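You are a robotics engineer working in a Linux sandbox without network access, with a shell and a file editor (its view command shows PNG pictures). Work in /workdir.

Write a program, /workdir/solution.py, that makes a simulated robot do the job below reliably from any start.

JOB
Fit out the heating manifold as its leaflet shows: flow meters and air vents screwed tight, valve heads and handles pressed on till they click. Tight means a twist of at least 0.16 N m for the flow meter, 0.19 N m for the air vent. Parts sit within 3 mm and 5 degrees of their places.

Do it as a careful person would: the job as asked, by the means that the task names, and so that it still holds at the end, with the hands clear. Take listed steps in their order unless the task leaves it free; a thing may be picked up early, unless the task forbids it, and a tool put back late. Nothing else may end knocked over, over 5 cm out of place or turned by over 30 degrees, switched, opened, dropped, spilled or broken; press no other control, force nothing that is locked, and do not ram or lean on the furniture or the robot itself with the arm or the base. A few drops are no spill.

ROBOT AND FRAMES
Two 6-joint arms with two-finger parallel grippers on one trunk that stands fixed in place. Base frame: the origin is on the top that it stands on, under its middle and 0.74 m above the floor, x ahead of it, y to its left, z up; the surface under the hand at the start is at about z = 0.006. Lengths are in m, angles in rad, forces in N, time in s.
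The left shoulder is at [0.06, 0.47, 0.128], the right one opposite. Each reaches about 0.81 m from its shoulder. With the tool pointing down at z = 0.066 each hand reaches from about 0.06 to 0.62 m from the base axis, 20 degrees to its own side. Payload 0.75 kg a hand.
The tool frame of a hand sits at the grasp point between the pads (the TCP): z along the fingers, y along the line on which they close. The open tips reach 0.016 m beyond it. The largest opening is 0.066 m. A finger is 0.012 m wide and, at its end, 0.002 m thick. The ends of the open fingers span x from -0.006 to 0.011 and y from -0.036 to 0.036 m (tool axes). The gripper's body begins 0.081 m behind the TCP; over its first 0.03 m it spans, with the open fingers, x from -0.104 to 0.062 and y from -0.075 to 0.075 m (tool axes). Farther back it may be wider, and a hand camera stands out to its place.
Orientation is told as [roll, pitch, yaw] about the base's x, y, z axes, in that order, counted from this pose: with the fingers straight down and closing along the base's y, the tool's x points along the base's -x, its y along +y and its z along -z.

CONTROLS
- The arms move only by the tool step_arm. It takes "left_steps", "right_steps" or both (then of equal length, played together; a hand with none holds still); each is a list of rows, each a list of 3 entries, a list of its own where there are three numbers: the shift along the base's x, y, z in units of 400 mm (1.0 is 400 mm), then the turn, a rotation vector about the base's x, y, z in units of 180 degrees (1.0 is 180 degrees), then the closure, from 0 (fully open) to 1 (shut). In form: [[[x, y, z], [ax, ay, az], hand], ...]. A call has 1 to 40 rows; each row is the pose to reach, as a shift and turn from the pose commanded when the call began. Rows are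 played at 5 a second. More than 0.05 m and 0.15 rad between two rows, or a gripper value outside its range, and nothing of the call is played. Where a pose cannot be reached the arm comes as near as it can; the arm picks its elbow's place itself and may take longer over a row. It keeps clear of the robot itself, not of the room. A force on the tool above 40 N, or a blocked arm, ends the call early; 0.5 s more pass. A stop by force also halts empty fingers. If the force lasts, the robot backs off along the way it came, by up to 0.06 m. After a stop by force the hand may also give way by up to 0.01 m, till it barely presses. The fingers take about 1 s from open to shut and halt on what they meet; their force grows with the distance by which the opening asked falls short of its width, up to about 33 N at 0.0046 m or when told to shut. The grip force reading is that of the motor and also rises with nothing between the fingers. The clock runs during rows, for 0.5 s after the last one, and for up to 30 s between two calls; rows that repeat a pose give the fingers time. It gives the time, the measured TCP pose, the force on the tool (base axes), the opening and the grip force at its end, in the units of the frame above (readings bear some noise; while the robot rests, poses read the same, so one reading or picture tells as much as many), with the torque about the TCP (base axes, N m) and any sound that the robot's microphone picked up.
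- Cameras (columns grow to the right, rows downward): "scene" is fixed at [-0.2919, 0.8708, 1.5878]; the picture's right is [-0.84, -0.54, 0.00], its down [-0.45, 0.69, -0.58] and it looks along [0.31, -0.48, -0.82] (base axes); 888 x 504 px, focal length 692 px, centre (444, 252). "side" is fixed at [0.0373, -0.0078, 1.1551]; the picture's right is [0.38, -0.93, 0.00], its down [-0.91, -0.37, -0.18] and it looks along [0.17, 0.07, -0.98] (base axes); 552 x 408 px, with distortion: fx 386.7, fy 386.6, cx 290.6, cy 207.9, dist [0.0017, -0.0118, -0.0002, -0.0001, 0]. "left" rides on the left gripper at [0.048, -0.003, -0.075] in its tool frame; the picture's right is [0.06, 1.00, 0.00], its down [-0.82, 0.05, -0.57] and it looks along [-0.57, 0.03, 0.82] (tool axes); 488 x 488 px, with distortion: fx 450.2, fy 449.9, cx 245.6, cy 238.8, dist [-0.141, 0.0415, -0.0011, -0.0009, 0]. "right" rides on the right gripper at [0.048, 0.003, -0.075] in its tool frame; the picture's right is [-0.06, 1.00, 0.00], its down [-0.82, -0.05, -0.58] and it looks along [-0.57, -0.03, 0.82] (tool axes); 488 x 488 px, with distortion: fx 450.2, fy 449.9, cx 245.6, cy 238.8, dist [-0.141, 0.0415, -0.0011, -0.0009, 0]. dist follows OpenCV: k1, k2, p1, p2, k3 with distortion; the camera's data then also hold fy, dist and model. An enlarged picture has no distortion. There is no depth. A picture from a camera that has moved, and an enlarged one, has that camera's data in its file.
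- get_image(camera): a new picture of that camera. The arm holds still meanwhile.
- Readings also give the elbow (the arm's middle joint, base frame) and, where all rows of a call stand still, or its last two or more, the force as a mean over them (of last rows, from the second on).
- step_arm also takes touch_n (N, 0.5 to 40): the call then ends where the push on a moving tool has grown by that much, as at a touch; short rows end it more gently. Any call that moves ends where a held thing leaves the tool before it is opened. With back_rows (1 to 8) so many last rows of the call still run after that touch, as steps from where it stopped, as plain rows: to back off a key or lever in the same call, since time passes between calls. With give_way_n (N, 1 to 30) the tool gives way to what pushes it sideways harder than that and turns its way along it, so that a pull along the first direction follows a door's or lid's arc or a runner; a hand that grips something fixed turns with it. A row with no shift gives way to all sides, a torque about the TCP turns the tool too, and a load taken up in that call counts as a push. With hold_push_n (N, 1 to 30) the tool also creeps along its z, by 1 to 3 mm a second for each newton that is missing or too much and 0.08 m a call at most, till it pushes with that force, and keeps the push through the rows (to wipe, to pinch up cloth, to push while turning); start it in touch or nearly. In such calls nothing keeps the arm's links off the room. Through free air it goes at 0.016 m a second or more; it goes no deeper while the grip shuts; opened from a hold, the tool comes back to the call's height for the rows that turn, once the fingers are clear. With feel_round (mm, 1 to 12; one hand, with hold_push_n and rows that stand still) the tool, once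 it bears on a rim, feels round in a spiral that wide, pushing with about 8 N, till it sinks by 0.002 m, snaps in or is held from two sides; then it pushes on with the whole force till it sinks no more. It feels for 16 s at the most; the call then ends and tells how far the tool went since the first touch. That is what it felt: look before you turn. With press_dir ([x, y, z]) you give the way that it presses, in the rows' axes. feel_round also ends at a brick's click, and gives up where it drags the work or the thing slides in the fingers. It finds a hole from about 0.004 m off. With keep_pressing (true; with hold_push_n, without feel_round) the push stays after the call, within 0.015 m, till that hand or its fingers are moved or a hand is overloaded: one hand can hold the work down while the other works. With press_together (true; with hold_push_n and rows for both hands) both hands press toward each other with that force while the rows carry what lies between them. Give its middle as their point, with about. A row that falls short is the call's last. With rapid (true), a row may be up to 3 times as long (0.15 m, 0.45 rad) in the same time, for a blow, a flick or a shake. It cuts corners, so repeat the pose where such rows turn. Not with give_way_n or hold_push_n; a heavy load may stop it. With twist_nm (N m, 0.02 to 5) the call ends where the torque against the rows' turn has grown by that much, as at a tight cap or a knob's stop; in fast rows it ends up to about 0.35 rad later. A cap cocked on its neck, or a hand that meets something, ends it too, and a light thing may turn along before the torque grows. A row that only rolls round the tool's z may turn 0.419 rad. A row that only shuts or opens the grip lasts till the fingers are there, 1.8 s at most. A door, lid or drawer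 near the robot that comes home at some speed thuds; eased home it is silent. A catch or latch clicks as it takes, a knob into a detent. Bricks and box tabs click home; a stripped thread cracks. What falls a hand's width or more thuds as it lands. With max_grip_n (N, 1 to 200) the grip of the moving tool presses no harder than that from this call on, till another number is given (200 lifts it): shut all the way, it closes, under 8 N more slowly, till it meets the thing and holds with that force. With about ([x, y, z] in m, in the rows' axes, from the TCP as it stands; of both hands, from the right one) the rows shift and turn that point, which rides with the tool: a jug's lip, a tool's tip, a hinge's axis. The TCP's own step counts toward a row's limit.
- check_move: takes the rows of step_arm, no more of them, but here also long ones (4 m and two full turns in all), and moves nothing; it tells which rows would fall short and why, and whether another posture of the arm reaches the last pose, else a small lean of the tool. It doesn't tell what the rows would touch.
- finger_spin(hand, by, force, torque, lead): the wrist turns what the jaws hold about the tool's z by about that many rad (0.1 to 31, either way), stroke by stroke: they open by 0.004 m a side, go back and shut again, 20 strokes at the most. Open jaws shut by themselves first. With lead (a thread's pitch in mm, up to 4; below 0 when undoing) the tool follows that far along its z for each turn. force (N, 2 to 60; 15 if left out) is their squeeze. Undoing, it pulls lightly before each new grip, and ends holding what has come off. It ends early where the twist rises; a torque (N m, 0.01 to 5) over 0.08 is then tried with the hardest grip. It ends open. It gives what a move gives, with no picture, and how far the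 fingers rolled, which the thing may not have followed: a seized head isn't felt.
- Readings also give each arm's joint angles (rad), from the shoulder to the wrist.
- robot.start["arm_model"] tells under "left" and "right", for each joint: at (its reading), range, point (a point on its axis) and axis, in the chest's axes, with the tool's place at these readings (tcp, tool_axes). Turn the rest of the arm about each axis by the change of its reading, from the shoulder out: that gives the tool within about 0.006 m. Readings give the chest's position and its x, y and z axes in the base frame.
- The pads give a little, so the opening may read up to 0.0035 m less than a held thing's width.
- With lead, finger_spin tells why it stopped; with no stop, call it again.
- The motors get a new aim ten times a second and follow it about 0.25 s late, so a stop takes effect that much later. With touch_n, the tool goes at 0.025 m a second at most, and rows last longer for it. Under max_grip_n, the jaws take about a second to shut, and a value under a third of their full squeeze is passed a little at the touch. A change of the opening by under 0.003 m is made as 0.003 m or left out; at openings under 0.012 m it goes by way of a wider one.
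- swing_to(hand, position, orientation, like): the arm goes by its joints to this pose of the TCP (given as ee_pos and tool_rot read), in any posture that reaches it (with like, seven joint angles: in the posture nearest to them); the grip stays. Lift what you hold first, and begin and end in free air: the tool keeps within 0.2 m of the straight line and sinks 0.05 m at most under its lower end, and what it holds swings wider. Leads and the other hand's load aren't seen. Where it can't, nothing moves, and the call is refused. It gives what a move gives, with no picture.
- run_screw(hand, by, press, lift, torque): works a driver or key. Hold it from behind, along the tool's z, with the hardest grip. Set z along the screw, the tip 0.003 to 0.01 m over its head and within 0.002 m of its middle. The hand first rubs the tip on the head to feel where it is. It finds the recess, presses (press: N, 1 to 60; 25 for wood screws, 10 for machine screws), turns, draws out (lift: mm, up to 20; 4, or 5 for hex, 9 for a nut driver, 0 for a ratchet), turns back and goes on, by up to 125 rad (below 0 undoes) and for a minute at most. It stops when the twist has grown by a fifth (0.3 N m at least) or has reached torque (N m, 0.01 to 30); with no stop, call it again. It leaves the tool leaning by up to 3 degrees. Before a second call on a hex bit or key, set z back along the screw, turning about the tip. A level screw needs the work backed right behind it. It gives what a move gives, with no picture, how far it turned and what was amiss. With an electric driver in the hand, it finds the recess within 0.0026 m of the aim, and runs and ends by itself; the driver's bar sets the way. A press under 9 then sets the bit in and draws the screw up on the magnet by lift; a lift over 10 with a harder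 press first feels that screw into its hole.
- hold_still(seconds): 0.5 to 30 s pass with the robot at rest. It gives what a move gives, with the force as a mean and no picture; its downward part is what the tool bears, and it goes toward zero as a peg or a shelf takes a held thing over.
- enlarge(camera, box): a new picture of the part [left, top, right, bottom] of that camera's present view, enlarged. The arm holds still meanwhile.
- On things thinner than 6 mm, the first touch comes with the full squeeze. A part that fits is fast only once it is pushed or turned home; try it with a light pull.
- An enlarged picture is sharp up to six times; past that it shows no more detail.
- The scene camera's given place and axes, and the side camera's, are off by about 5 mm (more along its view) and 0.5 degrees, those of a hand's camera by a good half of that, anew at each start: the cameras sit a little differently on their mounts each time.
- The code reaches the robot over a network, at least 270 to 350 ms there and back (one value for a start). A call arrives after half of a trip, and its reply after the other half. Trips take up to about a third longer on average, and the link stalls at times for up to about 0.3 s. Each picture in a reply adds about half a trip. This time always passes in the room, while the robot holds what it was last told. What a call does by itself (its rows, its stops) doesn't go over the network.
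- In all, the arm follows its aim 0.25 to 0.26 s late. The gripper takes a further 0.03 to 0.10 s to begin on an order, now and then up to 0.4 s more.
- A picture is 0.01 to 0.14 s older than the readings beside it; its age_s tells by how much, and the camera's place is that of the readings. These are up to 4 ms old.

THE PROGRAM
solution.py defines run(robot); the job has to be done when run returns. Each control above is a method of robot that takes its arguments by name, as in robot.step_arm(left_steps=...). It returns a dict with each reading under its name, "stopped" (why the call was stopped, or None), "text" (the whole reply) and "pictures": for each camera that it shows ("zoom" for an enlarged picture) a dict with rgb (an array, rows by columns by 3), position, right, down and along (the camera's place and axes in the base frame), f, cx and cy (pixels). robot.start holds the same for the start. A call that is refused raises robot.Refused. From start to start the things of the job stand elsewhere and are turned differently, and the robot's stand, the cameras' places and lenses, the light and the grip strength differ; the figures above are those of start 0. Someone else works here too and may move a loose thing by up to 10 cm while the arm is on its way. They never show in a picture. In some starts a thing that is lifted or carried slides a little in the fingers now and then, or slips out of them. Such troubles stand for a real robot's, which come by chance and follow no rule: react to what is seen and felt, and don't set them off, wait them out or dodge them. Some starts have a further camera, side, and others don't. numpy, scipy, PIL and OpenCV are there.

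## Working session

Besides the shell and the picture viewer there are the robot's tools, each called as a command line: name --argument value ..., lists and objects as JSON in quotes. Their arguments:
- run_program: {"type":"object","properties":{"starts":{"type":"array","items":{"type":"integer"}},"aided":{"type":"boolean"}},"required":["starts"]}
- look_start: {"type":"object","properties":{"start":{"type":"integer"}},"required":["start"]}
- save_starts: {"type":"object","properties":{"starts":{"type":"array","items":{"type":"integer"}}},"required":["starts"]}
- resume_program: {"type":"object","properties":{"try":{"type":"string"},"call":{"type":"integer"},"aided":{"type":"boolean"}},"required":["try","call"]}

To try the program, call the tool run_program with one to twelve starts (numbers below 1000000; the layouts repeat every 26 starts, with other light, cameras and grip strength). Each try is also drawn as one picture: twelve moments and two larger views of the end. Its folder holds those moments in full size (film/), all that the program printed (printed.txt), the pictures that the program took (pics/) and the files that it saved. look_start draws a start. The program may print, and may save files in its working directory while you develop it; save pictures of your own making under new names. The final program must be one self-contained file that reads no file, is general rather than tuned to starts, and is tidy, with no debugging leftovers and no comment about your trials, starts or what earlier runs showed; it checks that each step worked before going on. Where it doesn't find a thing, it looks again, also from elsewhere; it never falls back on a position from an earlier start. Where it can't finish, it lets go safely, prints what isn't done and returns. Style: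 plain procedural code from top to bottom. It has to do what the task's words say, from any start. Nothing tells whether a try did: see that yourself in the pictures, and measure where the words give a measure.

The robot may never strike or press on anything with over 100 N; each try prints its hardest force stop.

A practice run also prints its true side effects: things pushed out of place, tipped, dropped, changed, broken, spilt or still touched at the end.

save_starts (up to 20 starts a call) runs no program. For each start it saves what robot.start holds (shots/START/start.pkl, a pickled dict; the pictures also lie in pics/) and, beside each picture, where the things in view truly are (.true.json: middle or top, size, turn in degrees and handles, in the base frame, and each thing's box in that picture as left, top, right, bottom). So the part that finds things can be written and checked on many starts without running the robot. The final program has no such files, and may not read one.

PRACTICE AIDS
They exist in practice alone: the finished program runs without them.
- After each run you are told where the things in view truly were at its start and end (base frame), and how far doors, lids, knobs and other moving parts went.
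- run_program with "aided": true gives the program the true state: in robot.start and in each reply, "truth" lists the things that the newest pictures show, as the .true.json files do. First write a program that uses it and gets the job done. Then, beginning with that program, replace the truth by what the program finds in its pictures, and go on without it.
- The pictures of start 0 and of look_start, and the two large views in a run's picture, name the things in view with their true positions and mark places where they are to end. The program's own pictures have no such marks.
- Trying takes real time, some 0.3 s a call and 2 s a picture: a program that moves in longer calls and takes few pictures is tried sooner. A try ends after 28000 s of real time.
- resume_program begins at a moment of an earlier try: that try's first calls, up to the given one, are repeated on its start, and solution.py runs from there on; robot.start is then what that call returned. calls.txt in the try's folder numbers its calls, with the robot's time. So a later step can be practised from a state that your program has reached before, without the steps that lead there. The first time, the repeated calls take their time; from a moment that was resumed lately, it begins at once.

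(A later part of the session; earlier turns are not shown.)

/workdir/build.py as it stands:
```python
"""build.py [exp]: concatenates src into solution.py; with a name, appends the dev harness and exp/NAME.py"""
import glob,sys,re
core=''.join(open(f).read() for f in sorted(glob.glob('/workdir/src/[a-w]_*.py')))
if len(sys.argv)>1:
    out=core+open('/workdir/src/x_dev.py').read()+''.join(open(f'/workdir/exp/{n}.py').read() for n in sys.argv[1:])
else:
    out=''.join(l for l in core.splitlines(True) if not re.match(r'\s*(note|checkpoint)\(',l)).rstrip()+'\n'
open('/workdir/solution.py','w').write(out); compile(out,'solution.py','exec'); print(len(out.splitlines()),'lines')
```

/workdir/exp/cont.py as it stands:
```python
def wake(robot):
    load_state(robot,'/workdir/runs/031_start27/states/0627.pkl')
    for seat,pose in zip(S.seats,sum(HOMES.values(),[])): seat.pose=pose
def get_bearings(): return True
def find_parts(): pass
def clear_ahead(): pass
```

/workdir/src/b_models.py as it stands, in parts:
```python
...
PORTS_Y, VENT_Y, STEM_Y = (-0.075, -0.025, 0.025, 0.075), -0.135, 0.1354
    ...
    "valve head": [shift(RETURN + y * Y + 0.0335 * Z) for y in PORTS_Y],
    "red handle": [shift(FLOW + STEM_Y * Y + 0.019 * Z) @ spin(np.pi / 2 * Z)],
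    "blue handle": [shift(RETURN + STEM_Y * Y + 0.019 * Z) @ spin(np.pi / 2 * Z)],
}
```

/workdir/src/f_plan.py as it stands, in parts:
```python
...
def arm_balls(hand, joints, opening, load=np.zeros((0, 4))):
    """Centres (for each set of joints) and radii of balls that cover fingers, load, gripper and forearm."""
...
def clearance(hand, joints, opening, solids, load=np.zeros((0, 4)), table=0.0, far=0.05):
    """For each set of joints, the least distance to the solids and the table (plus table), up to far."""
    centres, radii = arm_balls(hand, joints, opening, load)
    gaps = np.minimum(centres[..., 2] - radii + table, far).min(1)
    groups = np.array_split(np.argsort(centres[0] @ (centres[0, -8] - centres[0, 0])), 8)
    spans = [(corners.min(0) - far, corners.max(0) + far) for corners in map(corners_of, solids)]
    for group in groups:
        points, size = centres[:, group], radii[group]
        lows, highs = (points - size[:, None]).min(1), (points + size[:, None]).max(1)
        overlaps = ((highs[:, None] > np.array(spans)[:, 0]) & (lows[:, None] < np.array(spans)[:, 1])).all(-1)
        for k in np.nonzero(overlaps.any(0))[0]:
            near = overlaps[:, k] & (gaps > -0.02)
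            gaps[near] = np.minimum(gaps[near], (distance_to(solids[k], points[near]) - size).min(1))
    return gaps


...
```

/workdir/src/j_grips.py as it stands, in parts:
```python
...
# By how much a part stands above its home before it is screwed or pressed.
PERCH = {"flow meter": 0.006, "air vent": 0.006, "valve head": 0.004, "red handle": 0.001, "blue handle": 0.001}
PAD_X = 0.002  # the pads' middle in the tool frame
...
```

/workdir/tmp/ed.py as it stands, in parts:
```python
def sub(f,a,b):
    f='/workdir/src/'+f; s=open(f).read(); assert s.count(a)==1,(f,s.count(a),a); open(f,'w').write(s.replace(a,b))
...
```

```bash
cd /workdir && cat src/k_hold.py src/l_fasten.py src/m_run.py
```

```text
# ---------------------------------------------------------------- taking and carrying parts

CLOSE_REACHES = (7, 5, 3, 2, 2)
STEPS = np.arange(-0.015, 0.0151, 0.001)


def find_in_hand(view, kind, grip, opening):
    """The fit of a held part that may have slid between the pads or pivoted on them; its pose is in the tool frame."""
    def merit(fit):
        moved = invert(view.tool @ grip) @ fit.pose
        return fit.share * fit.count ** 0.3 / (1 + 8 * length(moved[:3, 3]) + 0.15 * length(turn_of(moved)))

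    view, axes = Record(**{**vars(view), "free": view.whole}), view.tool[:3, :3]
    fingers = [box((-0.012, 0.014), sorted(side * (opening / 2 + np.array([0.002, 0.03]))), (-0.05, 0.016)) for side in (-1, 1)]
    blockers = placed(fingers, view.tool) + MANIFOLD
    pivoted = view.tool @ shift(grip[:3, 3]) @ frame(about(1, np.linspace(-0.6, 0.6, 21))) @ frame(grip[:3, :3])
    starts = likely_poses(view, SHAPES[kind], pivoted, np.array(list(product(STEPS, [0], STEPS))) @ axes.T, blockers, 7)
    fit = max((fit_outline([view], SHAPES[kind], start, (0.003, 0.0007, 0.003, 0.015, 0.1, 0.015), CLOSE_REACHES, 0.0012,
                           blockers, axes) for start in [view.tool @ grip] + starts), key=merit)
    fit.pose = invert(view.tool) @ fit.pose
    return fit


def still_held(hand):
    """Whether the fingers hold something; if they have lost their part, it is looked for."""
    if grip_width(hand) > 0.004:
        return True
    note('lost', S.heard[-1:])
    S.arms[hand].held, S.last_seen = None, tool_now(hand)[:3, 3]
    return False


def look_in_hand(hand):
    """See how the part sits in the fingers; gives whether it was made out."""
    part, view = S.arms[hand].held, look(hand)
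    if not still_held(hand):
        return False
    fit = find_in_hand(view, part.kind, part.grip, grip_width(hand))
    note('in hand', round(fit.share, 2), fit.count, 'd', np.round((fit.pose - part.grip)[:3, 3] * 1000, 1), np.round(np.degrees(np.cross(part.grip[:3, 2], fit.pose[:3, 2])), 1), 'at', np.round((view.tool @ fit.pose)[:3, 3] * 1000, 1), np.round(np.degrees((view.tool @ fit.pose)[:2, 2]), 1))
    note(*keep(view, placed(SHAPES[part.kind], view.tool @ fit.pose), 'held'))
    if fit.share > 0.3:
        part.grip = fit.pose
    return fit.share > 0.3


def check_place(view, part):
    """Fit the part anew in a close view; gives whether it and its neighbours lie as they were thought to."""
    weigh_tints(view)
    old, count = part.pose, len(S.parts)
    turned = shift(old[:3, 3]) @ frame(about(2, np.linspace(-0.3, 0.3, 9))) @ frame(old[:3, :3])
    starts = likely_poses(view, SHAPES[part.kind], turned, np.array(list(product(STEPS, STEPS, [0]))), obstacles(part), 7)
    fit = max((fit_part(part.kind, start, [view], CLOSE_REACHES) for start in [old] + starts),
              key=lambda fit: fit.share * fit.count ** 0.3 * (2 + fit.odds))
    note('close', round(fit.share, 2), fit.count, round(fit.odds, 2), round(fit.area, 1), np.round((fit.pose - old)[:3, 3] * 1000, 1), np.round(np.degrees(turn_of(fit.pose @ invert(old))), 1))
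    note(*keep(view, placed(SHAPES[part.kind], fit.pose), 'close'))
    S.views, S.last_seen, part.pose = [view], old[:3, 3], fit.pose
    there = fit.share > 0.35 and (fit.odds > 0.3 or fit.area < 2)
    if not there:
        strike_off(part)
    notice([view])
    return there and len(S.parts) == count and length((fit.pose - old)[:3, 3]) < 0.008 and length(turn_of(fit.pose @ invert(old))) < 0.15


def lift_out(hand):
    """Lift the part that has just been gripped, the way that leaves it and the fingers the most room."""
    tool, best = tool_now(hand), []
    for back, x, y in product((0, 0.6, 3), (0, -0.3, 0.3), (0, -0.3, 0.3)):
        way = unit(np.array([x, y, 1]) - back * tool[:3, 2])
        joints = joints_for(hand, np.array([shift(far * way) @ tool for far in (0.012, 0.025, 0.04, 0.06)]), bend_now(hand))
        if reachable(joints).all():
            gaps = clearance(hand, joints, grip_width(hand), obstacles(), load_balls(hand), far=0.008)
            best.append((gaps.min() + gaps.mean() + 0.002 * way[2], way))
    way = max(best, key=lambda option: option[0])[1] if best else -tool[:3, 2]
    glide(hand, shift(0.06 * way) @ tool, 0.008)


def pick_up(hand, part, way):
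    """Take the part; gives whether it is in the hand."""
    arm, old = S.arms[hand], part.pose
    part.failures += 1
    if not (arrive(hand, way.joints[0], way.opening) and check_place(look(hand), part)):
        return False
    goal = part.pose @ invert(old) @ way.tool
    near = goal @ shift(-0.012 * Z)
    glide(hand, near, 0.01, touch_n=10)
    settle(hand, near, 0.0012, 4)
    glide(hand, goal, 0.004, touch_n=8)
    miss = (invert(goal) @ tool_now(hand))[:3, 3]
    note('at grasp', np.round(miss * 1000, 1))
    if miss[2] > -0.006:
        set_opening(hand, 0, max_grip_n=200)
    if miss[2] <= -0.006 or grip_width(hand) < 0.004:
        set_opening(hand, way.opening)
        glide(hand, goal @ shift(-0.055 * Z))
        return False
    part.grip, part.width = invert(tool_now(hand)) @ part.pose, way.width
    part.grip[1, 3] = (invert(goal) @ part.pose)[1, 3]
    strike_off(part)
    arm.held, S.views = part, []
    lift_out(hand)
    return still_held(hand)


def let_go(hand):
    """Open the fingers and back them away from the part."""
    set_opening(hand, opening_for(grip_width(hand), 0.012))
    S.arms[hand].held = None
    glide(hand, tool_now(hand) @ shift(-0.04 * Z), 0.01)


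def lay_by(hand):
    """Leave the held part on the free bench; gives whether the hand is rid of it."""
    part = S.arms[hand].held
    way = way_to_lay_by(hand, part.kind, part.grip, part.width, lay_bys(part.kind))
    if not (way and travel(hand, way.joints[0])):
        return not still_held(hand)
    note('lay by', np.round(way.pose[:3, 3] * 1000), np.round(way.pose[:3, 2], 2), round(way.merit, 2))
    look_in_hand(hand)
    if still_held(hand):
        twins = turned_about_axis(part.kind, part.grip)
        goal = min(way.pose @ invert(twins), key=lambda tool: length(turn_of(tool @ invert(way.tool))))
        goal = goal if length(turn_of(goal @ invert(way.tool))) < 0.25 else way.tool
        glide(hand, shift(0.012 * Z) @ goal, 0.008, touch_n=5)
        if not S.last["stopped"]:
            settle(hand, shift(0.008 * Z) @ goal, 0.002, 2)
            glide(hand, shift(-0.003 * Z) @ goal, 0.003, touch_n=3)
        pose = tool_now(hand) @ invert(goal) @ way.pose
        note('laid', np.round((pose - way.pose)[:3, 3] * 1000, 1))
        part.pose = frame(about(2, turn_of(pose @ invert(way.pose))[2]) @ way.pose[:3, :3], (*pose[:2, 3], way.pose[2, 3]))
        part.failures = 0
        S.parts.append(part)
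        let_go(hand)
    return True


# ---------------------------------------------------------------- fitting parts

# How far above its perch a part is clear of its seat, and how far above it when it stands on the seat's rim.
CLEAR = {"flow meter": 0.018, "air vent": 0.003, "valve head": 0.0105, "red handle": 0.009, "blue handle": 0.009}
RIM = {"flow meter": 0.0025, "air vent": 0.003, "valve head": 0.006, "red handle": 0.008, "blue handle": 0.008}
# For screwed parts: the twist to reach (N m), the height of the fingertips above the part's middle, the width there.
THREADS = {"flow meter": (0.16, -0.003, 0.0266), "air vent": (0.19, 0.008, 0.034)}
TOP = {"valve head": 0.0275, "red handle": 0.005, "blue handle": 0.005}


def perch_of(seat):
    return shift(PERCH[seat.kind] * Z) @ seat.pose


def upright_tool(hand, seat):
    """The tool pose, turned as little as may be, that puts the held part on the seat's perch."""
    part = S.arms[hand].held
    pose = tool_now(hand) @ part.grip
    if is_handle(part.kind):
        rot = max(turned_about_axis(part.kind, seat.pose)[:, :3, :3], key=lambda rot: rot[:, 0] @ pose[:3, 0])
    else:
        rot = turn(unit(np.cross(pose[:3, 2], Z)) * angle_between(pose[:3, 2], Z)) @ pose[:3, :3]
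    return frame(rot, perch_of(seat)[:3, 3]) @ invert(part.grip)


def off_perch(hand, seat):
    return (tool_now(hand) @ S.arms[hand].held.grip - perch_of(seat))[:3, 3]


def rests_on(seat, pose):
    """Whether a part in this pose has gone onto or into the seat."""
    off = carry(pose, -0.015 * Z) - carry(perch_of(seat), -0.015 * Z)
    return length(off[:2]) < 0.0035 and -0.004 - PERCH[seat.kind] < off[2] < max(0.55 * RIM[seat.kind], 0.002) and pose[2, 2] > 0.98


def feel_in(hand):
    """Feel round under a light push till the held part sinks in."""
    play(hand, [S.arms[hand].aim] * 3, hold_push_n=5, feel_round=4, press_dir=(S.manifold[:3, :3] @ -Z).tolist())


def lower_onto(hand, seat):
    """From above the seat, lower the held part till it touches; gives whether the arm can."""
    part, clear, rim = S.arms[hand].held, CLEAR[seat.kind], RIM[seat.kind]
    for height in (clear + 0.012, clear + 0.006):
        goal, foot = upright_tool(hand, seat), carry(part.grip, -0.02 * Z)
        if rate_puts(hand, part.width, goal[None])[0][0] < 0:
            note('no longer fits')
            return False
        glide(hand, shift(height * Z) @ goal, 0.008, touch_n=10)
        if height > clear + 0.01 and not look_in_hand(hand):
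            return False
    settle(hand, shift(height * Z) @ goal, 0.001, 5, foot)
    if clear > rim + 0.005:
        glide(hand, shift((rim + 0.005) * Z) @ goal, 0.004, touch_n=4)
        settle(hand, shift((rim + 0.005) * Z) @ goal, 0.001, 5, foot)
    note('above', np.round(off_perch(hand, seat) * 1000, 1))
    checkpoint('above seat')
    glide(hand, shift(-0.005 * Z) @ goal, 0.002, touch_n=4)
    note('touch', np.round(off_perch(hand, seat) * 1000, 1))
    return True


def set_on_seat(hand):
    """Set the held part on a seat and let go of it; gives whether that worked."""
    part, sounds = S.arms[hand].held, len(S.heard)
    for _ in range(4):
        way = way_to_seat(hand, part.kind, part.grip)
        if not (way and way.merit > 0.6 and travel(hand, way.joints[0]) and look_in_hand(hand)):
            return False
        note('to seat', np.round(way.seat.pose[:2, 3], 3), round(way.merit, 2), np.round(way.joints[2], 2))
        if lower_onto(hand, way.seat):
            if look_in_hand(hand) and not rests_on(way.seat, tool_now(hand) @ part.grip):
                feel_in(hand)
                note('felt', np.round(off_perch(hand, way.seat) * 1000, 1))
                look_in_hand(hand)
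            if still_held(hand) and rests_on(way.seat, tool_now(hand) @ part.grip):
                note('rests', np.round(off_perch(hand, way.seat) * 1000, 1))
                way.seat.state = "fast" if part.kind in TOP and "snap" in S.heard[sounds:] else "loose"
                let_go(hand)
                return True
            glide(hand, shift((CLEAR[part.kind] + 0.02) * Z) @ tool_now(hand), 0.005)
        if not still_held(hand):
            break
    return False


def way_from_above(seat, tips, opening, headings):
    """The hand, tool pose and postures for working on a seat from straight above, leaning only for want of reach."""
    ways = []
    for hand, lean in product(HANDS, (0, 0.04, 0.08, 0.13)):
        side = np.cross(Z, unit((carry(S.arms[hand].base, shoulder(hand)) - tips) * [1, 1, 0]))
        tools = np.array([spin(lean * side, tips) @ pointing(tips + FINGER[0, 0] * Z, heading) for heading in headings])
        hovers = shift(0.04 * Z) @ spin(0.15 * (lean > 0) * side, tips) @ tools
        merits, postures = rate_paths(hand, np.stack([hovers, tools], 1), opening, obstacles(seat), 0.0005)
        ways += [Record(merit=merit - 5 * lean, hand=hand, tool=tool, joints=joints)
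                 for merit, tool, joints in zip(merits, tools, postures) if merit > 0]
    return ways


def seen_on_seat(view, seat):
    """The pose in which the view clearly shows the seat's part on or near it, or None."""
    solids, blockers = SHAPES[seat.kind], fixtures(seat)
    shifts = np.array(list(product(STEPS[9:-9], STEPS[9:-9], STEPS[::3] + 0.009)))
    fits = [fit_outline([view], solids, start, [0.003] * 3 + [0.05] * 3, CLOSE_REACHES, 0.0015, blockers)
            for start in [perch_of(seat), seat.pose] + likely_poses(view, solids, perch_of(seat)[None], shifts, blockers, 4)]
    fit = max(fits, key=lambda fit: fit.share * fit.count ** 0.3)
    note('on seat', round(fit.share, 2), fit.count, np.round((fit.pose - seat.pose)[:3, 3] * 1000, 1), np.round(np.degrees(turn_of(fit.pose @ invert(seat.pose))), 1))
    note(*keep(view, placed(SHAPES[seat.kind], fit.pose), 'seat'))
    return fit.pose if fit.share > 0.5 and fit.count > 80 else None


def come_from_above(seat, way, opening):
    """Bring the hand over the seat; gives whether it got there and the part was not seen to stand amiss."""
    if not arrive(way.hand, way.joints[0], opening):
        return False
    pose = seen_on_seat(look(way.hand), seat)
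    if pose is not None and not rests_on(seat, shift(-0.002 * Z) @ pose):
        note('amiss')
        S.parts.append(Record(kind=seat.kind, pose=pose, failures=0))
        seat.state = "empty"
    return seat.state != "empty"


def find_seat_empty(seat):
    note('seat is empty')
    seat.state, S.last_seen = "empty", seat.pose[:3, 3]


def go_back_up(way):
    now = joints_now(way.hand)
    follow(way.hand, between(now, np.append(way.joints[0, :5], now[5])), 0.01)


def roll(hand, by):
    """Turn the tool about its own z, clockwise as seen from behind; gives the twist against that."""
    aim, count = S.arms[hand].aim, int(abs(by) / 0.4) + 1
    reply = play(hand, [aim @ spin(angle * Z) for angle in np.linspace(0, by, count + 1)[1:]])
    return -read_pose(hand, reply)[:3, 2] @ reply[hand + "_ft_torque"]


def room_to_roll(hand):
    return 2.6 - SIDE[hand] * joints_now(hand)[5]


def screw_tight(seat):
    """Run the part down its thread with a light grip, then tighten it with a firm one."""
    needed, height, width = THREADS[seat.kind]
    opening, tips = width + 0.007, seat.pose[:3, 3] + (height + 0.002) * Z
    ways = way_from_above(seat, tips, opening, CIRCLE)
    way = max(ways, key=lambda way: way.merit - 0.03 * SIDE[way.hand] * way.joints[1, 5], default=None)
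    if not (way and come_from_above(seat, way, opening + 0.008)):
        return
    hand = way.hand
    note('screw', hand, round(way.merit, 2), np.round(way.joints[1], 2))
    glide(hand, shift(0.012 * Z) @ way.tool, 0.008)
    settle(hand, shift(0.012 * Z) @ way.tool, 0.0015, 3)
    glide(hand, way.tool, 0.004)
    settle(hand, way.tool, 0.001, 4)
    checkpoint('to screw')
    turned, twist, free, firm = 0.0, 0.0, None, False
    while turned < 32 and seat.state != "fast":
        set_opening(hand, opening)
        roll(hand, room_to_roll(hand) - 5.2)
        set_opening(hand, 0, max_grip_n=200 if firm else 14)
        if grip_width(hand) < 0.005:
            find_seat_empty(seat)
        if abs(grip_width(hand) - width) > 0.006:
            break
        while room_to_roll(hand) > 0.3 and seat.state != "fast":
            step = min(np.clip((1.8 * needed - twist) / 0.7, 0.1, 0.4) if firm else 2.6 if turned else 0.8, room_to_roll(hand))
            reading = roll(hand, step)
            free = min(reading, 0.1) if free is None else free
            turned, twist = turned + step, reading - free
            note('twist', round(turned, 1), round(reading, 3), round(twist, 3), firm, np.round(tool_now(hand)[:3, 3] * 1000, 1), grip_width(hand))
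            if twist > 1.6 * needed:
                seat.state = "fast"
            elif not firm and (twist > 0.07 or turned > 15):
                firm = True
                set_opening(hand, 0, max_grip_n=200)
    checkpoint('screwed')
    set_opening(hand, opening + 0.004, max_grip_n=200)
    go_back_up(way)


def press_home(seat):
    """Press the part straight down with the fingertips, harder and harder, till it clicks."""
    tips = seat.pose[:3, 3] + TOP[seat.kind] * Z
    way = max(way_from_above(seat, tips, 0.01, CIRCLE[::18] if is_handle(seat.kind) else CIRCLE), key=lambda way: way.merit, default=None)
    if not (way and come_from_above(seat, way, 0.03)):
        return
    hand, sounds, goal = way.hand, len(S.heard), way.tool @ shift(-PAD_X * X)
    set_opening(hand, 0.008)
    glide(hand, shift(0.016 * Z) @ goal, 0.008)
    settle(hand, shift(0.016 * Z) @ goal, 0.001, 4, FINGER[0, 0] * Z)
    glide(hand, shift(-0.003 * Z) @ goal, 0.003, touch_n=3)
    note('top', np.round((tool_now(hand) - goal)[:3, 3] * 1000, 1))
    # Each joint is aimed past its place by as much as it will yield, so that the tips do not stray sideways.
    joints, touching = joints_now(hand), solve_linkage(hand, S.arms[hand].aim, bend_now(hand))
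    tips = (tool_at(hand, np.vstack([joints, joints + 1e-5 * np.eye(6)])) @ shift(FINGER[0, 0] * Z))[:, 2, 3]
    yielding = (tips[0] - tips[1:]) / 1e-5 / STIFFNESS
    for force in (8, 14, 19, 24, 28, 32, 36):
        stopped = play(hand, [linkage(hand, touching + force * yielding)[0]] * 3)["stopped"]
        note('pressed', force, np.round((tool_now(hand) - goal)[:3, 3] * 1000, 1), S.last[hand + "_wrist_force"], S.heard[sounds:])
        if "snap" in S.heard[sounds:]:
            seat.state = "fast"
        elif (tool_now(hand) - goal)[2, 3] < -0.007:
            find_seat_empty(seat)
        if stopped or seat.state != "loose":
            break
    play(hand, [linkage(hand, touching)[0]])
    go_back_up(way)


# ---------------------------------------------------------------- the job

def find_missing():
    """Look for parts that are not accounted for: first near where one was last seen, then everywhere."""
    if all_found():
        return
    S.views, target = [], np.append(S.last_seen[:2], 0.02)
    options = [(hand, *option) for hand in HANDS for option in zip(*stations_for(hand, target, (0.26, 0.32)))]
    taken = []
    while options and len(taken) < 3 and not all_found():
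        hand, joints, direction, _ = max(options, key=lambda o: o[3] + o[2][2] - 0.1 * np.abs(o[1] - joints_now(o[0])).max()
                                         - sum(o[2] @ other for other in taken))
        taken.append(direction)
        view = look_from(hand, joints)
        if view:
            notice([view])
    survey()


def move_part(parts, direct):
    """Take one of these parts and set it on a seat, or lay it by for a better grip; gives whether there was a way."""
    choice = choose_pick(parts, direct) if parts else None
    if choice:
        part, hand, way = choice
        if pick_up(hand, part, way):
            if look_in_hand(hand) and direct and abs(grip_width(hand) + 0.002 - SITES[part.kind][0][0]) < 0.003:
                set_on_seat(hand)
            rid_hand(hand)
    return bool(choice)


def rid_hand(hand):
    for _ in range(3):
        if S.arms[hand].held and still_held(hand):
            lay_by(hand)


def hemmed_in(part):
    """Whether the parts that get fitted before this one would leave no good way to take it."""
    rank = list(HOMES).index
    solids = fixtures() + solids_of([seat for seat in S.seats if rank(seat.kind) <= rank(part.kind)]
                                    + [other for other in S.parts if other is not part and rank(other.kind) >= rank(part.kind)])
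    merit = max((way.merit for hand, site in product(HANDS, SITES[part.kind]) for way in ways_to_pick(hand, part, site, solids).values()), default=0)
    note('later', part.kind, np.round(part.pose[:3, 3] * 1000), round(merit, 2))
    return merit < 1.2


def clear_ahead():
    """Move the parts that lie in tight places to the free bench, while there is room to reach them."""
    for _ in range(6):
        tight = [part for part in S.parts if length(part.pose[:2, 3] * [1, 0.6]) < 0.16 and hemmed_in(part)]
        if not any(move_part([part], False) for part in tight):
            return
        find_missing()


def fit_all(kind):
    """Put parts of this kind on all of their seats and make each fast; gives whether that worked."""
    seats, fresh_looks = [seat for seat in S.seats if seat.kind == kind], 0
    for _ in range(14 + 5 * len(seats)):
        checkpoint('next')
        loose = [seat for seat in seats if seat.state == "loose"]
        if any(S.arms[hand].held for hand in HANDS) or fresh_looks > 2:
            break
        if loose:
            (screw_tight if kind in THREADS else press_home)(loose[0])
            note('SEAT', kind, loose[0].state)
        elif empty_seats(kind):
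            if sum(part.kind == kind for part in S.parts) < len(empty_seats(kind)):
                find_missing()
            if not move_part([part for part in S.parts if part.kind == kind], True):
                note('look afresh')
                S.parts, fresh_looks = [], fresh_looks + 1
    return all(seat.state == "fast" for seat in seats)


def fit_out():
    if not get_bearings():
        print("The manifold could not be made out.")
        return
    find_parts()
    clear_ahead()
    for kind in HOMES:
        if not fit_all(kind):
            return


def withdraw():
    for hand in HANDS:
        if S.manifold is not None:
            rid_hand(hand)
            park(hand)


def run(robot):
    wake(robot)
    for stage in (fit_out, withdraw):
        try:
            stage()
        except robot.Refused as refusal:
            print("The robot refused a move:", refusal)
    for seat in S.seats:
        if seat.state != "fast":
            print(f"Not done: a {seat.kind} is {'missing' if seat.state == 'empty' else 'loose'}.")
```

```bash
cd /workdir && cp -r src tmp/src_ctx5 && cat tmp/ed.py && cat dev/cont.py && cat src/x_dev.py && cat dev/log.sh && python3 - <<'E'
exec(open('/workdir/tmp/ed.py').read())
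sub('f_plan.py','''    centres, radii = arm_balls(hand, joints, opening, load)
    gaps =''','''    if not len(joints):
        return np.zeros(0)
    centres, radii = arm_balls(hand, joints, opening, load)
    gaps =''')
sub('k_hold.py','''key=lambda fit: fit.share * fit.count ** 0.3 * (2 + fit.odds))''','''key=lambda fit: fit.share * fit.count ** 0.3 * (4 + fit.odds))''')
sub('k_hold.py','''    there = fit.share > 0.35 and (fit.odds > 0.3 or fit.area < 2)''','''    there = fit.share > (0.35 if fit.odds > 0.3 or fit.area < 2 else 0.6)''')
E
dev/log.sh 033 690 730 'sight|gauge|twist'
```

```text
def sub(f,a,b):
    f='/workdir/src/'+f; s=open(f).read(); assert s.count(a)==1,(f,s.count(a),a); open(f,'w').write(s.replace(a,b))
def cut(f,a,b,new):
    f='/workdir/src/'+f; s=open(f).read(); i=s.index(a); j=s.index(b,i) if b else len(s); open(f,'w').write(s[:i]+new+s[j:])
"""cont.py RUN CALL: builds a solution that goes on from a 'next' checkpoint"""
import sys,glob,subprocess
run=glob.glob(f'/workdir/runs/{sys.argv[1]}*')[0]
open('/workdir/exp/cont.py','w').write(f'''def wake(robot):
    load_state(robot,'{run}/states/{int(sys.argv[2]):04d}.pkl')
    for seat,pose in zip(S.seats,sum(HOMES.values(),[])): seat.pose=pose
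def get_bearings(): return True
def find_parts(): pass
{'' if len(sys.argv)>3 else 'def clear_ahead(): pass'}
''')
subprocess.run(['python3','/workdir/build.py','cont']); print(run)
import pickle, os, time
np.set_printoptions(precision=4, suppress=True, linewidth=220)
LOG = open('log.txt', 'a'); NCALL = [0]; NPIC = [0]; ACT = ['left']
def note(*a):
    print(f'[{NCALL[0]}]', *a, file=LOG, flush=True)
def say(*a):
    print(f'[{NCALL[0]}]', *a); note(*a)
_call = call
def call(name, **k):
    os.makedirs('states', exist_ok=True); save_state(f'states/{NCALL[0]:04d}')
    NCALL[0] += 1
    r = _call(name, **k)
    if r.get('pictures'): NPIC[0] += 1
    extra = {a: b for a, b in r.items() if a not in S.robot.start and 'joints allow' not in a and a not in ('truth', 'pictures', 'stops so far') and 'mean force' not in a and 'stopped in' not in a}
    short = {a: (len(b) if 'steps' in a else b) for a, b in k.items() if a not in ('position', 'orientation', 'like')}
    h = ACT[0] = k.get('hand') or ('left' if 'left_steps' in k else 'right' if 'right_steps' in k else ACT[0])
    st = '' if 'left_ee_pos' not in r else f"p={np.round(tool_now(h)[:3,3]*1000,1)} F={r[h+'_wrist_force']} T={r[h+'_ft_torque']} w={r[h+'_grip_width']} ff={r[h+'_finger_force']}"
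    note('  >', name, short, st, 'STOPPED ' + str(r['stopped'])[:90] if r.get('stopped') else '', extra or '', f'pic {NPIC[0]}' if r.get('pictures') else '')
    if 'truth' in r: S.truth = r['truth']
    return r
def save_state(name):
    d = {k: v for k, v in vars(S).items() if k not in ('robot', 'views', 'fixed', 'truth')}
    d['last'] = {k: x for k, x in S.last.items() if k != 'pictures'}
    pickle.dump((d, NCALL[0]), open(name + '.pkl', 'wb'))
def load_state(robot, path):
    d, NCALL[0] = pickle.load(open(path, 'rb')); vars(S).update(d); S.robot = robot; S.views = []
    S.known_merits = {}
    for p in S.parts: p.failures = getattr(p, 'failures', 0)
    if not hasattr(S, 'seats'): S.heard = []; S.seats = [Record(kind=kind, pose=pose, state="empty") for kind in HOMES for pose in HOMES[kind]]
_hand_view = hand_view
def hand_view(hand, picture, opening):
    v = _hand_view(hand, picture, opening)
    os.makedirs('views', exist_ok=True)
    d = {k: x for k, x in vars(S).items() if k not in ('robot', 'last', 'arms', 'views', 'fixed', 'truth')}
    d['arms'] = {h: Record(**{k: x for k, x in vars(a).items() if k != 'sightings'}) for h, a in S.arms.items()}
    d['last'] = {k: x for k, x in S.last.items() if k != 'pictures'}
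    pickle.dump((hand, {k: (cv2.imencode('.png', x)[1] if k == 'rgb' else x) for k, x in picture.items()}, opening, d), open(f'views/{NCALL[0]:04d}.pkl', 'wb'))
    return v
def checkpoint(name=''):
    os.makedirs('states', exist_ok=True); save_state(f'states/{NCALL[0]:04d}'); note('checkpoint', name)
def keep(view, solids, tag=''):
    im = view.rgb[..., ::-1].copy()
    for u in seen_outline(view, solids, [], 0.0012)[1]: im[int(u[1] + .5), int(u[0] + .5)] = (0, 255, 0)
    e = view.free & ~(cv2.erode(view.free.astype('u1'), np.ones((3, 3))) > 0); im[e] = (255, 0, 255)
    cv2.putText(im, f'{NCALL[0]} {tag}', (4, 22), 0, 0.8, (0, 255, 255), 2); os.makedirs('spy', exist_ok=True); cv2.imwrite(f'spy/{NCALL[0]:04d}_h.jpg', im)
    return ()
_note = note
def note(*a):
    if a: _note(*a)
#!/bin/bash
# log.sh RUNPREFIX [from] [to] [pattern-to-drop]
f=$(ls -d /workdir/runs/$1* | head -1)/log.txt
grep -v '  > ' $f | grep -v checkpoint | awk -F'[][]' -v a=${2:-0} -v b=${3:-99999} '$2>=a && $2<=b' | grep -Ev "\] (${4:-sight|gauge})" | sed 's/  */ /g; s/\[ /[/g; s/ \]/]/g' | cut -c1-150
[691] close 0.83 224 1.62 24.6 [0.8 -0.5 -0.] [-0.9 -1. 0.5]
[697] at grasp [1.3 -1.7 -3.6]
[701] in hand 0.65 451 d [-1. -0. 0.2] [-0. -1.9 -0.4] at [125.4 111.4 74.1] [-41.3 39.7]
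[702] lay by [-45. 270. 20.] [0.5 0.87 0.] 5.82
[704] in hand 0.7 451 d [-0.1 -0. 0.] [-0. 0. -0.] at [-44.4 270. 66.6] [28.2 49.9]
[708] laid [3.5 -2.1 0.4]
[710] choose valve head [-41. 268. 20.] [0.51 0.86 0.] left 0.04 [0.524 1. 0.003 0.002] pick 1.87 seat 1.99 total 3.85 39
[714] close 0.69 276 -0.96 15.6 [-0.1 -2.4 0.1] [-0.3 0.2 1.3]
```

```bash
cd /workdir && grep -n "checkpoint next" runs/033*/log.txt | tail -5; python3 dev/cont.py 033 710
```

```text
82:[642] checkpoint next
125:[670] checkpoint next
151:[687] checkpoint next
182:[710] checkpoint next
189:[714] checkpoint next
1889 lines
/workdir/runs/033_start27
```

resume_program --try "033_start27" --call 710

```text
start 27: the program ran to its end; ended at 1960 s after 263 calls; force stops 0; side effects: none; picture: runs/034_start27/film.png
truly, at the start (base frame, m): flow meter middle [0.177, -0.243, 0.013], turned -125.0 degrees; flow meter middle [0.212, 0.035, 0.013], turned 89.0 degrees; flow meter middle [0.096, 0.04, 0.013], turned -123.0 degrees; flow meter middle [0.314, -0.262, 0.013], turned -125.0 degrees; air vent middle [0.384, -0.09, 0.016], turned -72.0 degrees; air vent middle [0.479, 0.039, 0.017], turned 170.0 degrees; valve head middle [0.156, 0.14, 0.02], turned 83.0 degrees; valve head middle [0.47, 0.206, 0.02], turned -44.0 degrees; valve head middle [0.179, 0.361, 0.02], turned -1.0 degrees; valve head middle [0.338, 0.351, 0.02], turned 167.0 degrees; valve handle middle [0.076, 0.333, 0.008], turned 93.0 degrees; valve handle middle [0.341, 0.421, 0.008], turned 146.0 degrees; manifold leaflet middle [0.614, 0.105, 0.133], turned -90.0 degrees; consumer unit cover middle [0.355, -0.43, 0.013], turned -90.0 degrees
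truly, at the end (base frame, m): flow meter middle [0.39, 0.12, 0.123], turned -6.0 degrees; flow meter middle [0.39, 0.07, 0.123], turned 59.0 degrees; flow meter middle [0.39, 0.17, 0.123], turned 105.0 degrees; flow meter middle [0.39, 0.02, 0.123], turned -95.0 degrees; air vent middle [0.39, -0.04, 0.132], turned 144.0 degrees; air vent middle [0.3, -0.04, 0.098], turned 110.0 degrees; valve head middle [0.3, 0.121, 0.107], turned -74.0 degrees; valve head middle [0.3, 0.07, 0.107], turned 79.0 degrees; valve head middle [0.299, 0.021, 0.107], turned -79.0 degrees; valve head middle [0.3, 0.17, 0.107], turned 100.0 degrees; valve handle middle [0.39, 0.23, 0.126], turned -89.0 degrees; valve handle middle [0.3, 0.23, 0.092], turned -90.0 degrees; cable grommet middle [0.21, -0.54, 0.023], turned -90.0 degrees; cable grommet middle [0.21, -0.6, 0.023], turned -90.0 degrees; cable grommet middle [0.21, -0.48, 0.023], turned -90.0 degrees; consumer unit cover middle [0.355, -0.43, 0.013], turned -90.0 degrees
```

```bash
cd /workdir && dev/log.sh 034 710 9999 'sight|gauge|twist'; cat runs/034*/printed.txt
```

```text
[710] choose valve head [-41. 268. 20.] [0.51 0.86 0.] left 0.04 [0.524 1. 0.003 0.002] pick 1.87 seat 1.99 total 3.55 39
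[714] close 0.66 277 -0.92 15.4 [-0.5 -0.9 0.4] [-0.5 0.3 -0.7]
[718] at grasp [-1.1 -0.1 0.5]
[722] in hand 0.62 276 d [-1.5 0.1 1.5] [0. -2.1 0.] at [-44.5 264.4 79.5] [29.5 49.]
[726] in hand 0.75 276 d [0.2 -0.1 -0.] [-0. 0.8 -0.] at [-45.5 -25.7 158.] [0.1 0.8]
[726] to seat [-0.045 -0.025] 1.98 [0.91 0.16 1.85 0.46 0.72 2.08]
[729] in hand 0.76 276 d [-0.1 -0. -0.1] [0.1 -0.3 0.] at [-44.3 -24.1 135.5] [-0.4 -0.3]
[730] above [-0.5 0.3 18.]
[732] touch [-0. 1. 3.3]
[734] in hand 0.78 276 d [-0. 0. -0.2] [-0. -1.8 -0.] at [-45. -23.9 115.] [-0.3 -2.1]
[736] felt [-0.6 1.2 -2.8]
[738] in hand 0.73 278 d [0. -0. -0.2] [-0. -1.9 -0.] at [-45.6 -23.7 108.9] [-1.6 -2.7]
[738] rests [-0.6 1.3 -2.6]
[744] on seat 0.66 425 [-0.8 0.4 2.] [-0.3 -0.6 0.]
[749] top [0.3 0.2 4.3]
[750] pressed 8 [0.3 0.1 4.2] [3.1, -3.5, 12.4] []
[751] pressed 14 [0.1 0.5 3.8] [-0.5, 0.6, 13.6] []
[752] pressed 19 [0.2 0.1 3.1] [1.6, -3.1, 20.8] []
[753] pressed 24 [0.8 -0.1 -0.7] [0.5, 0.2, 18.0] ['snap']
[755] SEAT valve head fast
[755] choose valve head [-179. 288. 20.] [0.01 1. 0.01] left 0.04 [1.963 1. 0. 0.01] pick 0.63 seat -9 total 0.74 10
[759] close 0.51 304 -0.71 21.9 [13.8 9.4 -0.] [0.4 -0. -1.2]
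[763] found valve head [-166. 266. 20.] [-1. 0.02 -0.] 2.37 0.7 22
[763] choose valve head [-166. 266. 20.] [-1. 0.02 -0.] left 0.04 [1.833 1. 0.002 0.002] pick 1.62 seat -9 total 1.66 19
[767] close 0.71 265 1.63 22.9 [-0.3 0.3 1.4] [-0. 0.4 0.1]
[770] at grasp [-0.2 -0.1 -0.5]
[774] in hand 0.4 486 d [-0. -0.1 0.1] [-0. -0.2 0.1] at [-168.2 267.1 80.4] [-57.3 1.3]
[775] lay by [-150. -80. 20.] [-0. -1. 0.] 5.25
[777] in hand 0.5 485 d [-0.1 -0. -0.1] [-0. 0.2 0.2] at [-148.5 -79.3 64.8] [-0. -57.3]
[781] laid [1.4 -1.8 0.8]
[783] choose valve head [-149. -82. 20.] [-0. -1. 0.] right 0.04 [0.524 1. 0.003 0.002] pick 1.72 seat 1.99 total 3.71 34
[788] close 0.73 288 -0.22 14.8 [-3.1 2.6 1.5] [1. 0. -0.6]
[792] at grasp [0.8 1.1 -0.8]
[796] in hand 0.69 278 d [-0.2 -0. 0.5] [-0.1 -0.2 -0.] at [-155.6 -79.9 76.3] [-0.3 -57.3]
[799] in hand 0.76 278 d [0.2 0. 0.1] [-0.1 0.6 -0.] at [-45.6 -76.7 155.5] [-0. -0.3]
[799] to seat [-0.045 -0.075] 1.99 [1.01 0.42 1.46 0.32 0.88 2.43]
[802] in hand 0.78 278 d [-0.1 0. -0.1] [-0.1 -0.3 -0.1] at [-44.6 -75.1 135.6] [-0.3 -0.1]
[804] above [-0.5 0.8 16.]
[806] touch [-0.1 -0.4 2.6]
[808] in hand 0.78 278 d [-0.4 0.1 -0.4] [-0. -3.8 0.] at [-45.1 -75.9 114.3] [-0.3 3.7]
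[808] rests [-0.1 -0.9 2.8]
[815] on seat 0.64 411 [-0.5 0.4 8.2] [-0.9 -0.5 0.]
[820] top [-0.5 -0.3 8.8]
[821] pressed 8 [-0.8 -0. 5.4] [1.6, -4.3, 8.2] []
[822] pressed 14 [-1. 1.3 5.] [-2.1, 4.2, 11.4] []
[823] pressed 19 [-1.2 1. 3.8] [-1.3, 2.4, 15.2] []
[824] pressed 24 [-0.7 0.1 0.1] [0.0, 0.4, 17.4] ['snap']
[826] SEAT valve head fast
[826] pinch red handle [-270. 241. 7.] left 2.27 [-264. 218. 20.] [0.77 0.64 0. -0.34 0.4 -0.85] 0.017 0.028
[830] close 0.69 197 2.64 9.3 [0.7 -3.2 0.3] [-0.2 1.5 1.2]
[833] at grasp [-0.1 -0.2 -0.3]
[837] in hand 0.25 384 d [2.6 0.5 13.4] [0.6 0.4 0.] at [-265.5 224.6 51.] [57.2 2.8]
[838] lay by [-115. 320. 8.] [0.87 0.5 0.] 4.6
[840] in hand 0.28 339 d [2.5 -0.9 8.7] [6.9 5.7 2.5] at [-118.7 320. 47.1] [48.4 29.3]
[845] laid [0.1 0.7 -0.1]
[847] choose red handle [-115. 321. 8.] [0.86 0.5 0.] left 0.056 [0.785 0. -0.002 0.011] pick 1.82 seat -9 total 2.29 11
[851] close 0.65 217 2.61 11.2 [-3.7 -0.4 -0.8] [-0.2 -0.6 8.]
[855] at grasp [0.2 1.5 -1.5]
[859] in hand 0.77 355 d [-0.5 0.2 0.7] [0.1 1.8 -0.1] at [-122.4 320.3 66.5] [45. 35.5]
[860] lay by [-45. 270. 13.] [-0. -0. 1.] 5.67
[862] in hand 0.72 362 d [0.1 -0.2 -0.1] [0.2 -0.6 -0.2] at [-43.6 271.4 60.6] [0.1 -0.2]
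[866] laid [0.3 -0.2 0.3]
[868] choose red handle [-45. 270. 13.] [-0. -0. 1.] left 0.016 [0.131 0. 0.003 0.01] pick 1.64 seat 1.75 total 3.39 22
[872] close 0.8 222 2.25 5.8 [1.3 0.9 0.] [-0.2 0.5 0.5]
[875] at grasp [-0.9 0.5 0.1]
[879] in hand 0.63 366 d [-0.4 -0.1 0.5] [-0.2 -1. 0.] at [-44.3 271.3 70.9] [-0. 0.5]
[882] in hand 0.65 363 d [0.2 -0. -0.3] [-0.2 -0.3 0.] at [45.6 138.2 173.4] [0. 0.1]
[882] to seat [0.045 0.135] 1.77 [0.61 0.17 1.68 0.06 1.23 -1.08]
[885] in hand 0.67 365 d [-0.2 0. 0.3] [-0.1 0.9 -0.] at [46.2 137.3 151.] [-0.2 -0.7]
[887] above [0.8 0.1 15.7]
[889] touch [0.7 -0.2 8.5]
[891] in hand 0.64 363 d [0.4 -0. -0.3] [0.1 0.7 -0.] at [47. 134.5 136.6] [-0.4 -0.5]
[893] felt [0. -1.1 -0.4]
[895] in hand 0.68 366 d [-0.1 0. -0.] [-0.1 -1.5 0.] at [45.1 134.2 127.7] [-1.7 1.8]
[895] rests [0.1 -1.2 -0.3]
[901] on seat 0.81 310 [0.9 -0.1 -0.8] [1.5 -1.2 1.3]
[906] top [0.7 -1.2 -0.1]
[907] pressed 8 [0.7 -1.3 -0.3] [1.7, -1.4, 9.2] []
[908] pressed 14 [0.6 -1.3 -0.4] [1.7, -1.7, 15.3] []
[909] pressed 19 [0.6 -1.3 -0.6] [-0.7, 0.6, 18.6] []
[910] pressed 24 [0.4 -1.5 -1.6] [-0.6, 0.9, 21.9] ['snap']
[912] SEAT red handle fast
[912] choose blue handle [-4. 327. 8.] [0.55 0.84 -0.01] left 0.056 [0.785 1. 0.006 0.013] pick 1.74 seat -9 total 2.33 13
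[916] close 0.71 203 2.05 8.9 [-0.4 -1.4 -0.1] [0.4 -0.5 0.]
[919] at grasp [0.1 0.1 -1.4]
[923] in hand 0.61 357 d [-0.6 -0.1 -0.2] [0.1 1. 0.1] at [-6.7 323.8 67.9] [31.3 48.]
[924] lay by [-220. 120. 13.] [-0. 0. 1.] 5.77
[926] in hand 0.71 358 d [-0.4 -0.1 0.9] [0.3 -1.9 0.3] at [-219.7 119.1 56.4] [-0.7 2.1]
[930] laid [-0.3 0.4 -1.7]
[932] choose blue handle [-220. 120. 13.] [-0. 0. 1.] left 0.016 [0.131 1. 0.001 0.01] pick 1.73 seat 1.73 total 3.47 16
[936] close 0.77 222 2.32 5.5 [0.7 0.2 -0.3] [-0.3 -0.2 0.2]
[939] at grasp [-0.6 0.2 -0.6]
[943] in hand 0.75 362 d [0.1 0. 0.1] [0.2 0.2 0.] at [-222.1 121.5 72.1] [0.4 0.7]
[946] in hand 0.75 362 d [-0.2 0.1 0.5] [-0.5 0.1 -0.1] at [-45.2 133.5 140.4] [0.4 0.]
[946] to seat [-0.045 0.135] 1.77 [0.75 -0.03 2.05 0.07 1.02 2.18]
[949] in hand 0.72 364 d [-0. 0. -0.] [-0.1 -0. -0.] at [-44.7 135.2 116.8] [-0.2 -0.1]
[951] above [0.2 -0.5 15.]
[953] touch [-0. 0. -1.4]
[955] in hand 0.75 362 d [0.3 -0.1 -0.5] [0.5 -0.6 0.1] at [-45. 135.2 93.3] [-0.7 -0.6]
[955] rests [0. -0.2 -0.7]
[961] on seat 0.8 303 [0.5 -0.4 -0.3] [1.2 -0.6 0.8]
[966] top [0.4 -0.3 0.]
[967] pressed 8 [0.4 -0.3 -0.2] [1.1, -2.1, 6.9] []
[968] pressed 14 [0.3 -0.2 -0.3] [0.7, 0.5, 12.3] []
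[969] pressed 19 [0.2 -0.2 -0.5] [0.3, -2.0, 18.6] []
[970] pressed 24 [0.4 -0.3 -1.6] [2.8, -2.3, 23.3] ['snap']
[972] SEAT blue handle fast
```

View /workdir/runs/034_start27/film.png

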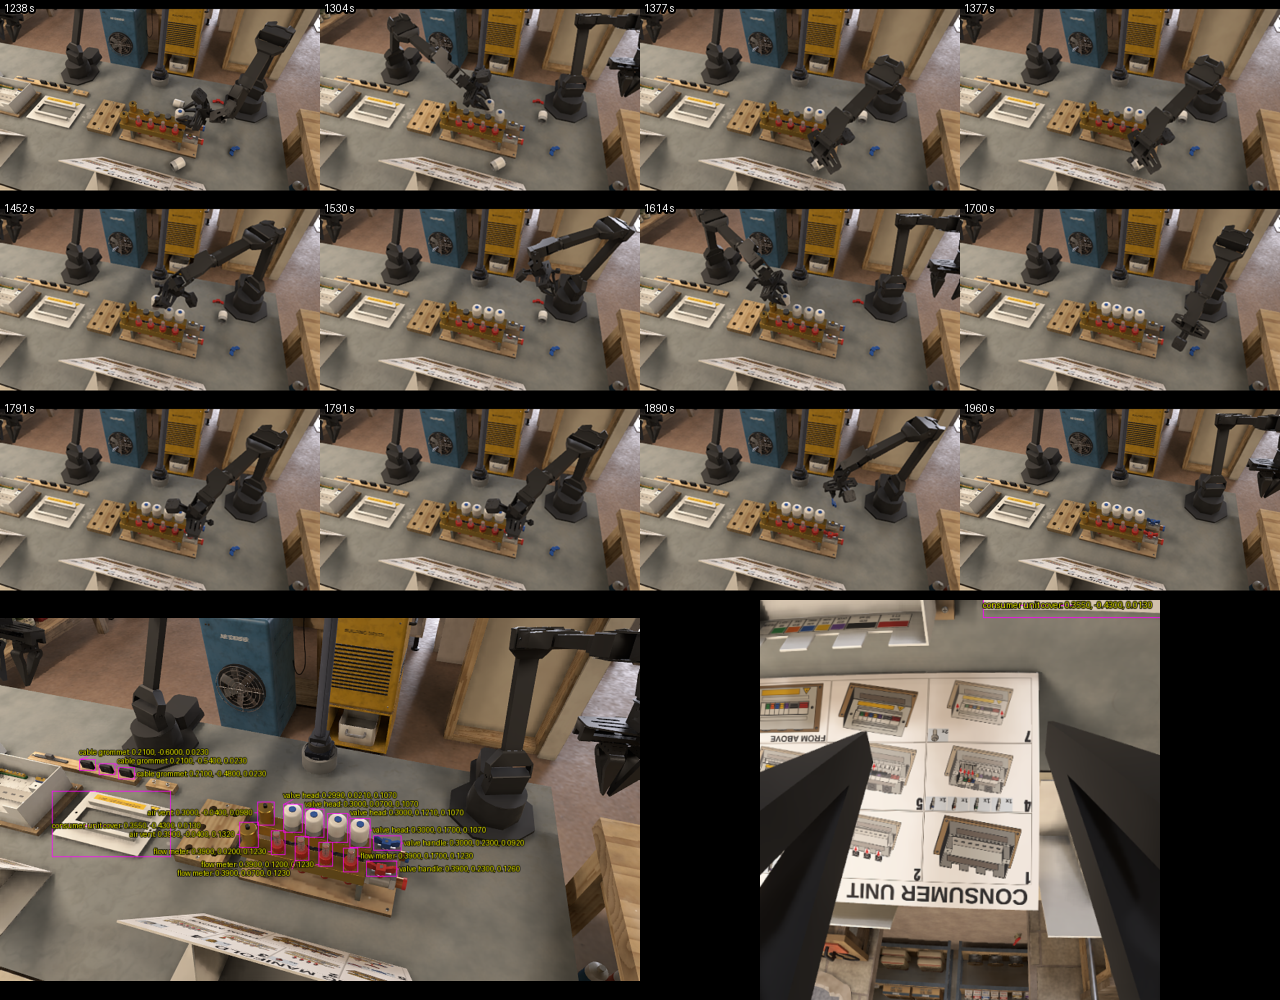

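```bash
cd /workdir && ls runs/034_start27 && python3 - <<'E'
exec(open('/workdir/tmp/ed.py').read())
sub('b_models.py','FLOW + STEM_Y * Y + 0.019 * Z','FLOW + STEM_Y * Y + 0.018 * Z')
sub('b_models.py','RETURN + STEM_Y * Y + 0.019 * Z','RETURN + STEM_Y * Y + 0.018 * Z')
sub('j_grips.py','"red handle": 0.001, "blue handle": 0.001','"red handle": 0.002, "blue handle": 0.002')
E
python3 build.py full
```

```text
calls.txt
film
film.png
log.txt
pics
printed.txt
solution.py
spy
states
views
1883 lines
```

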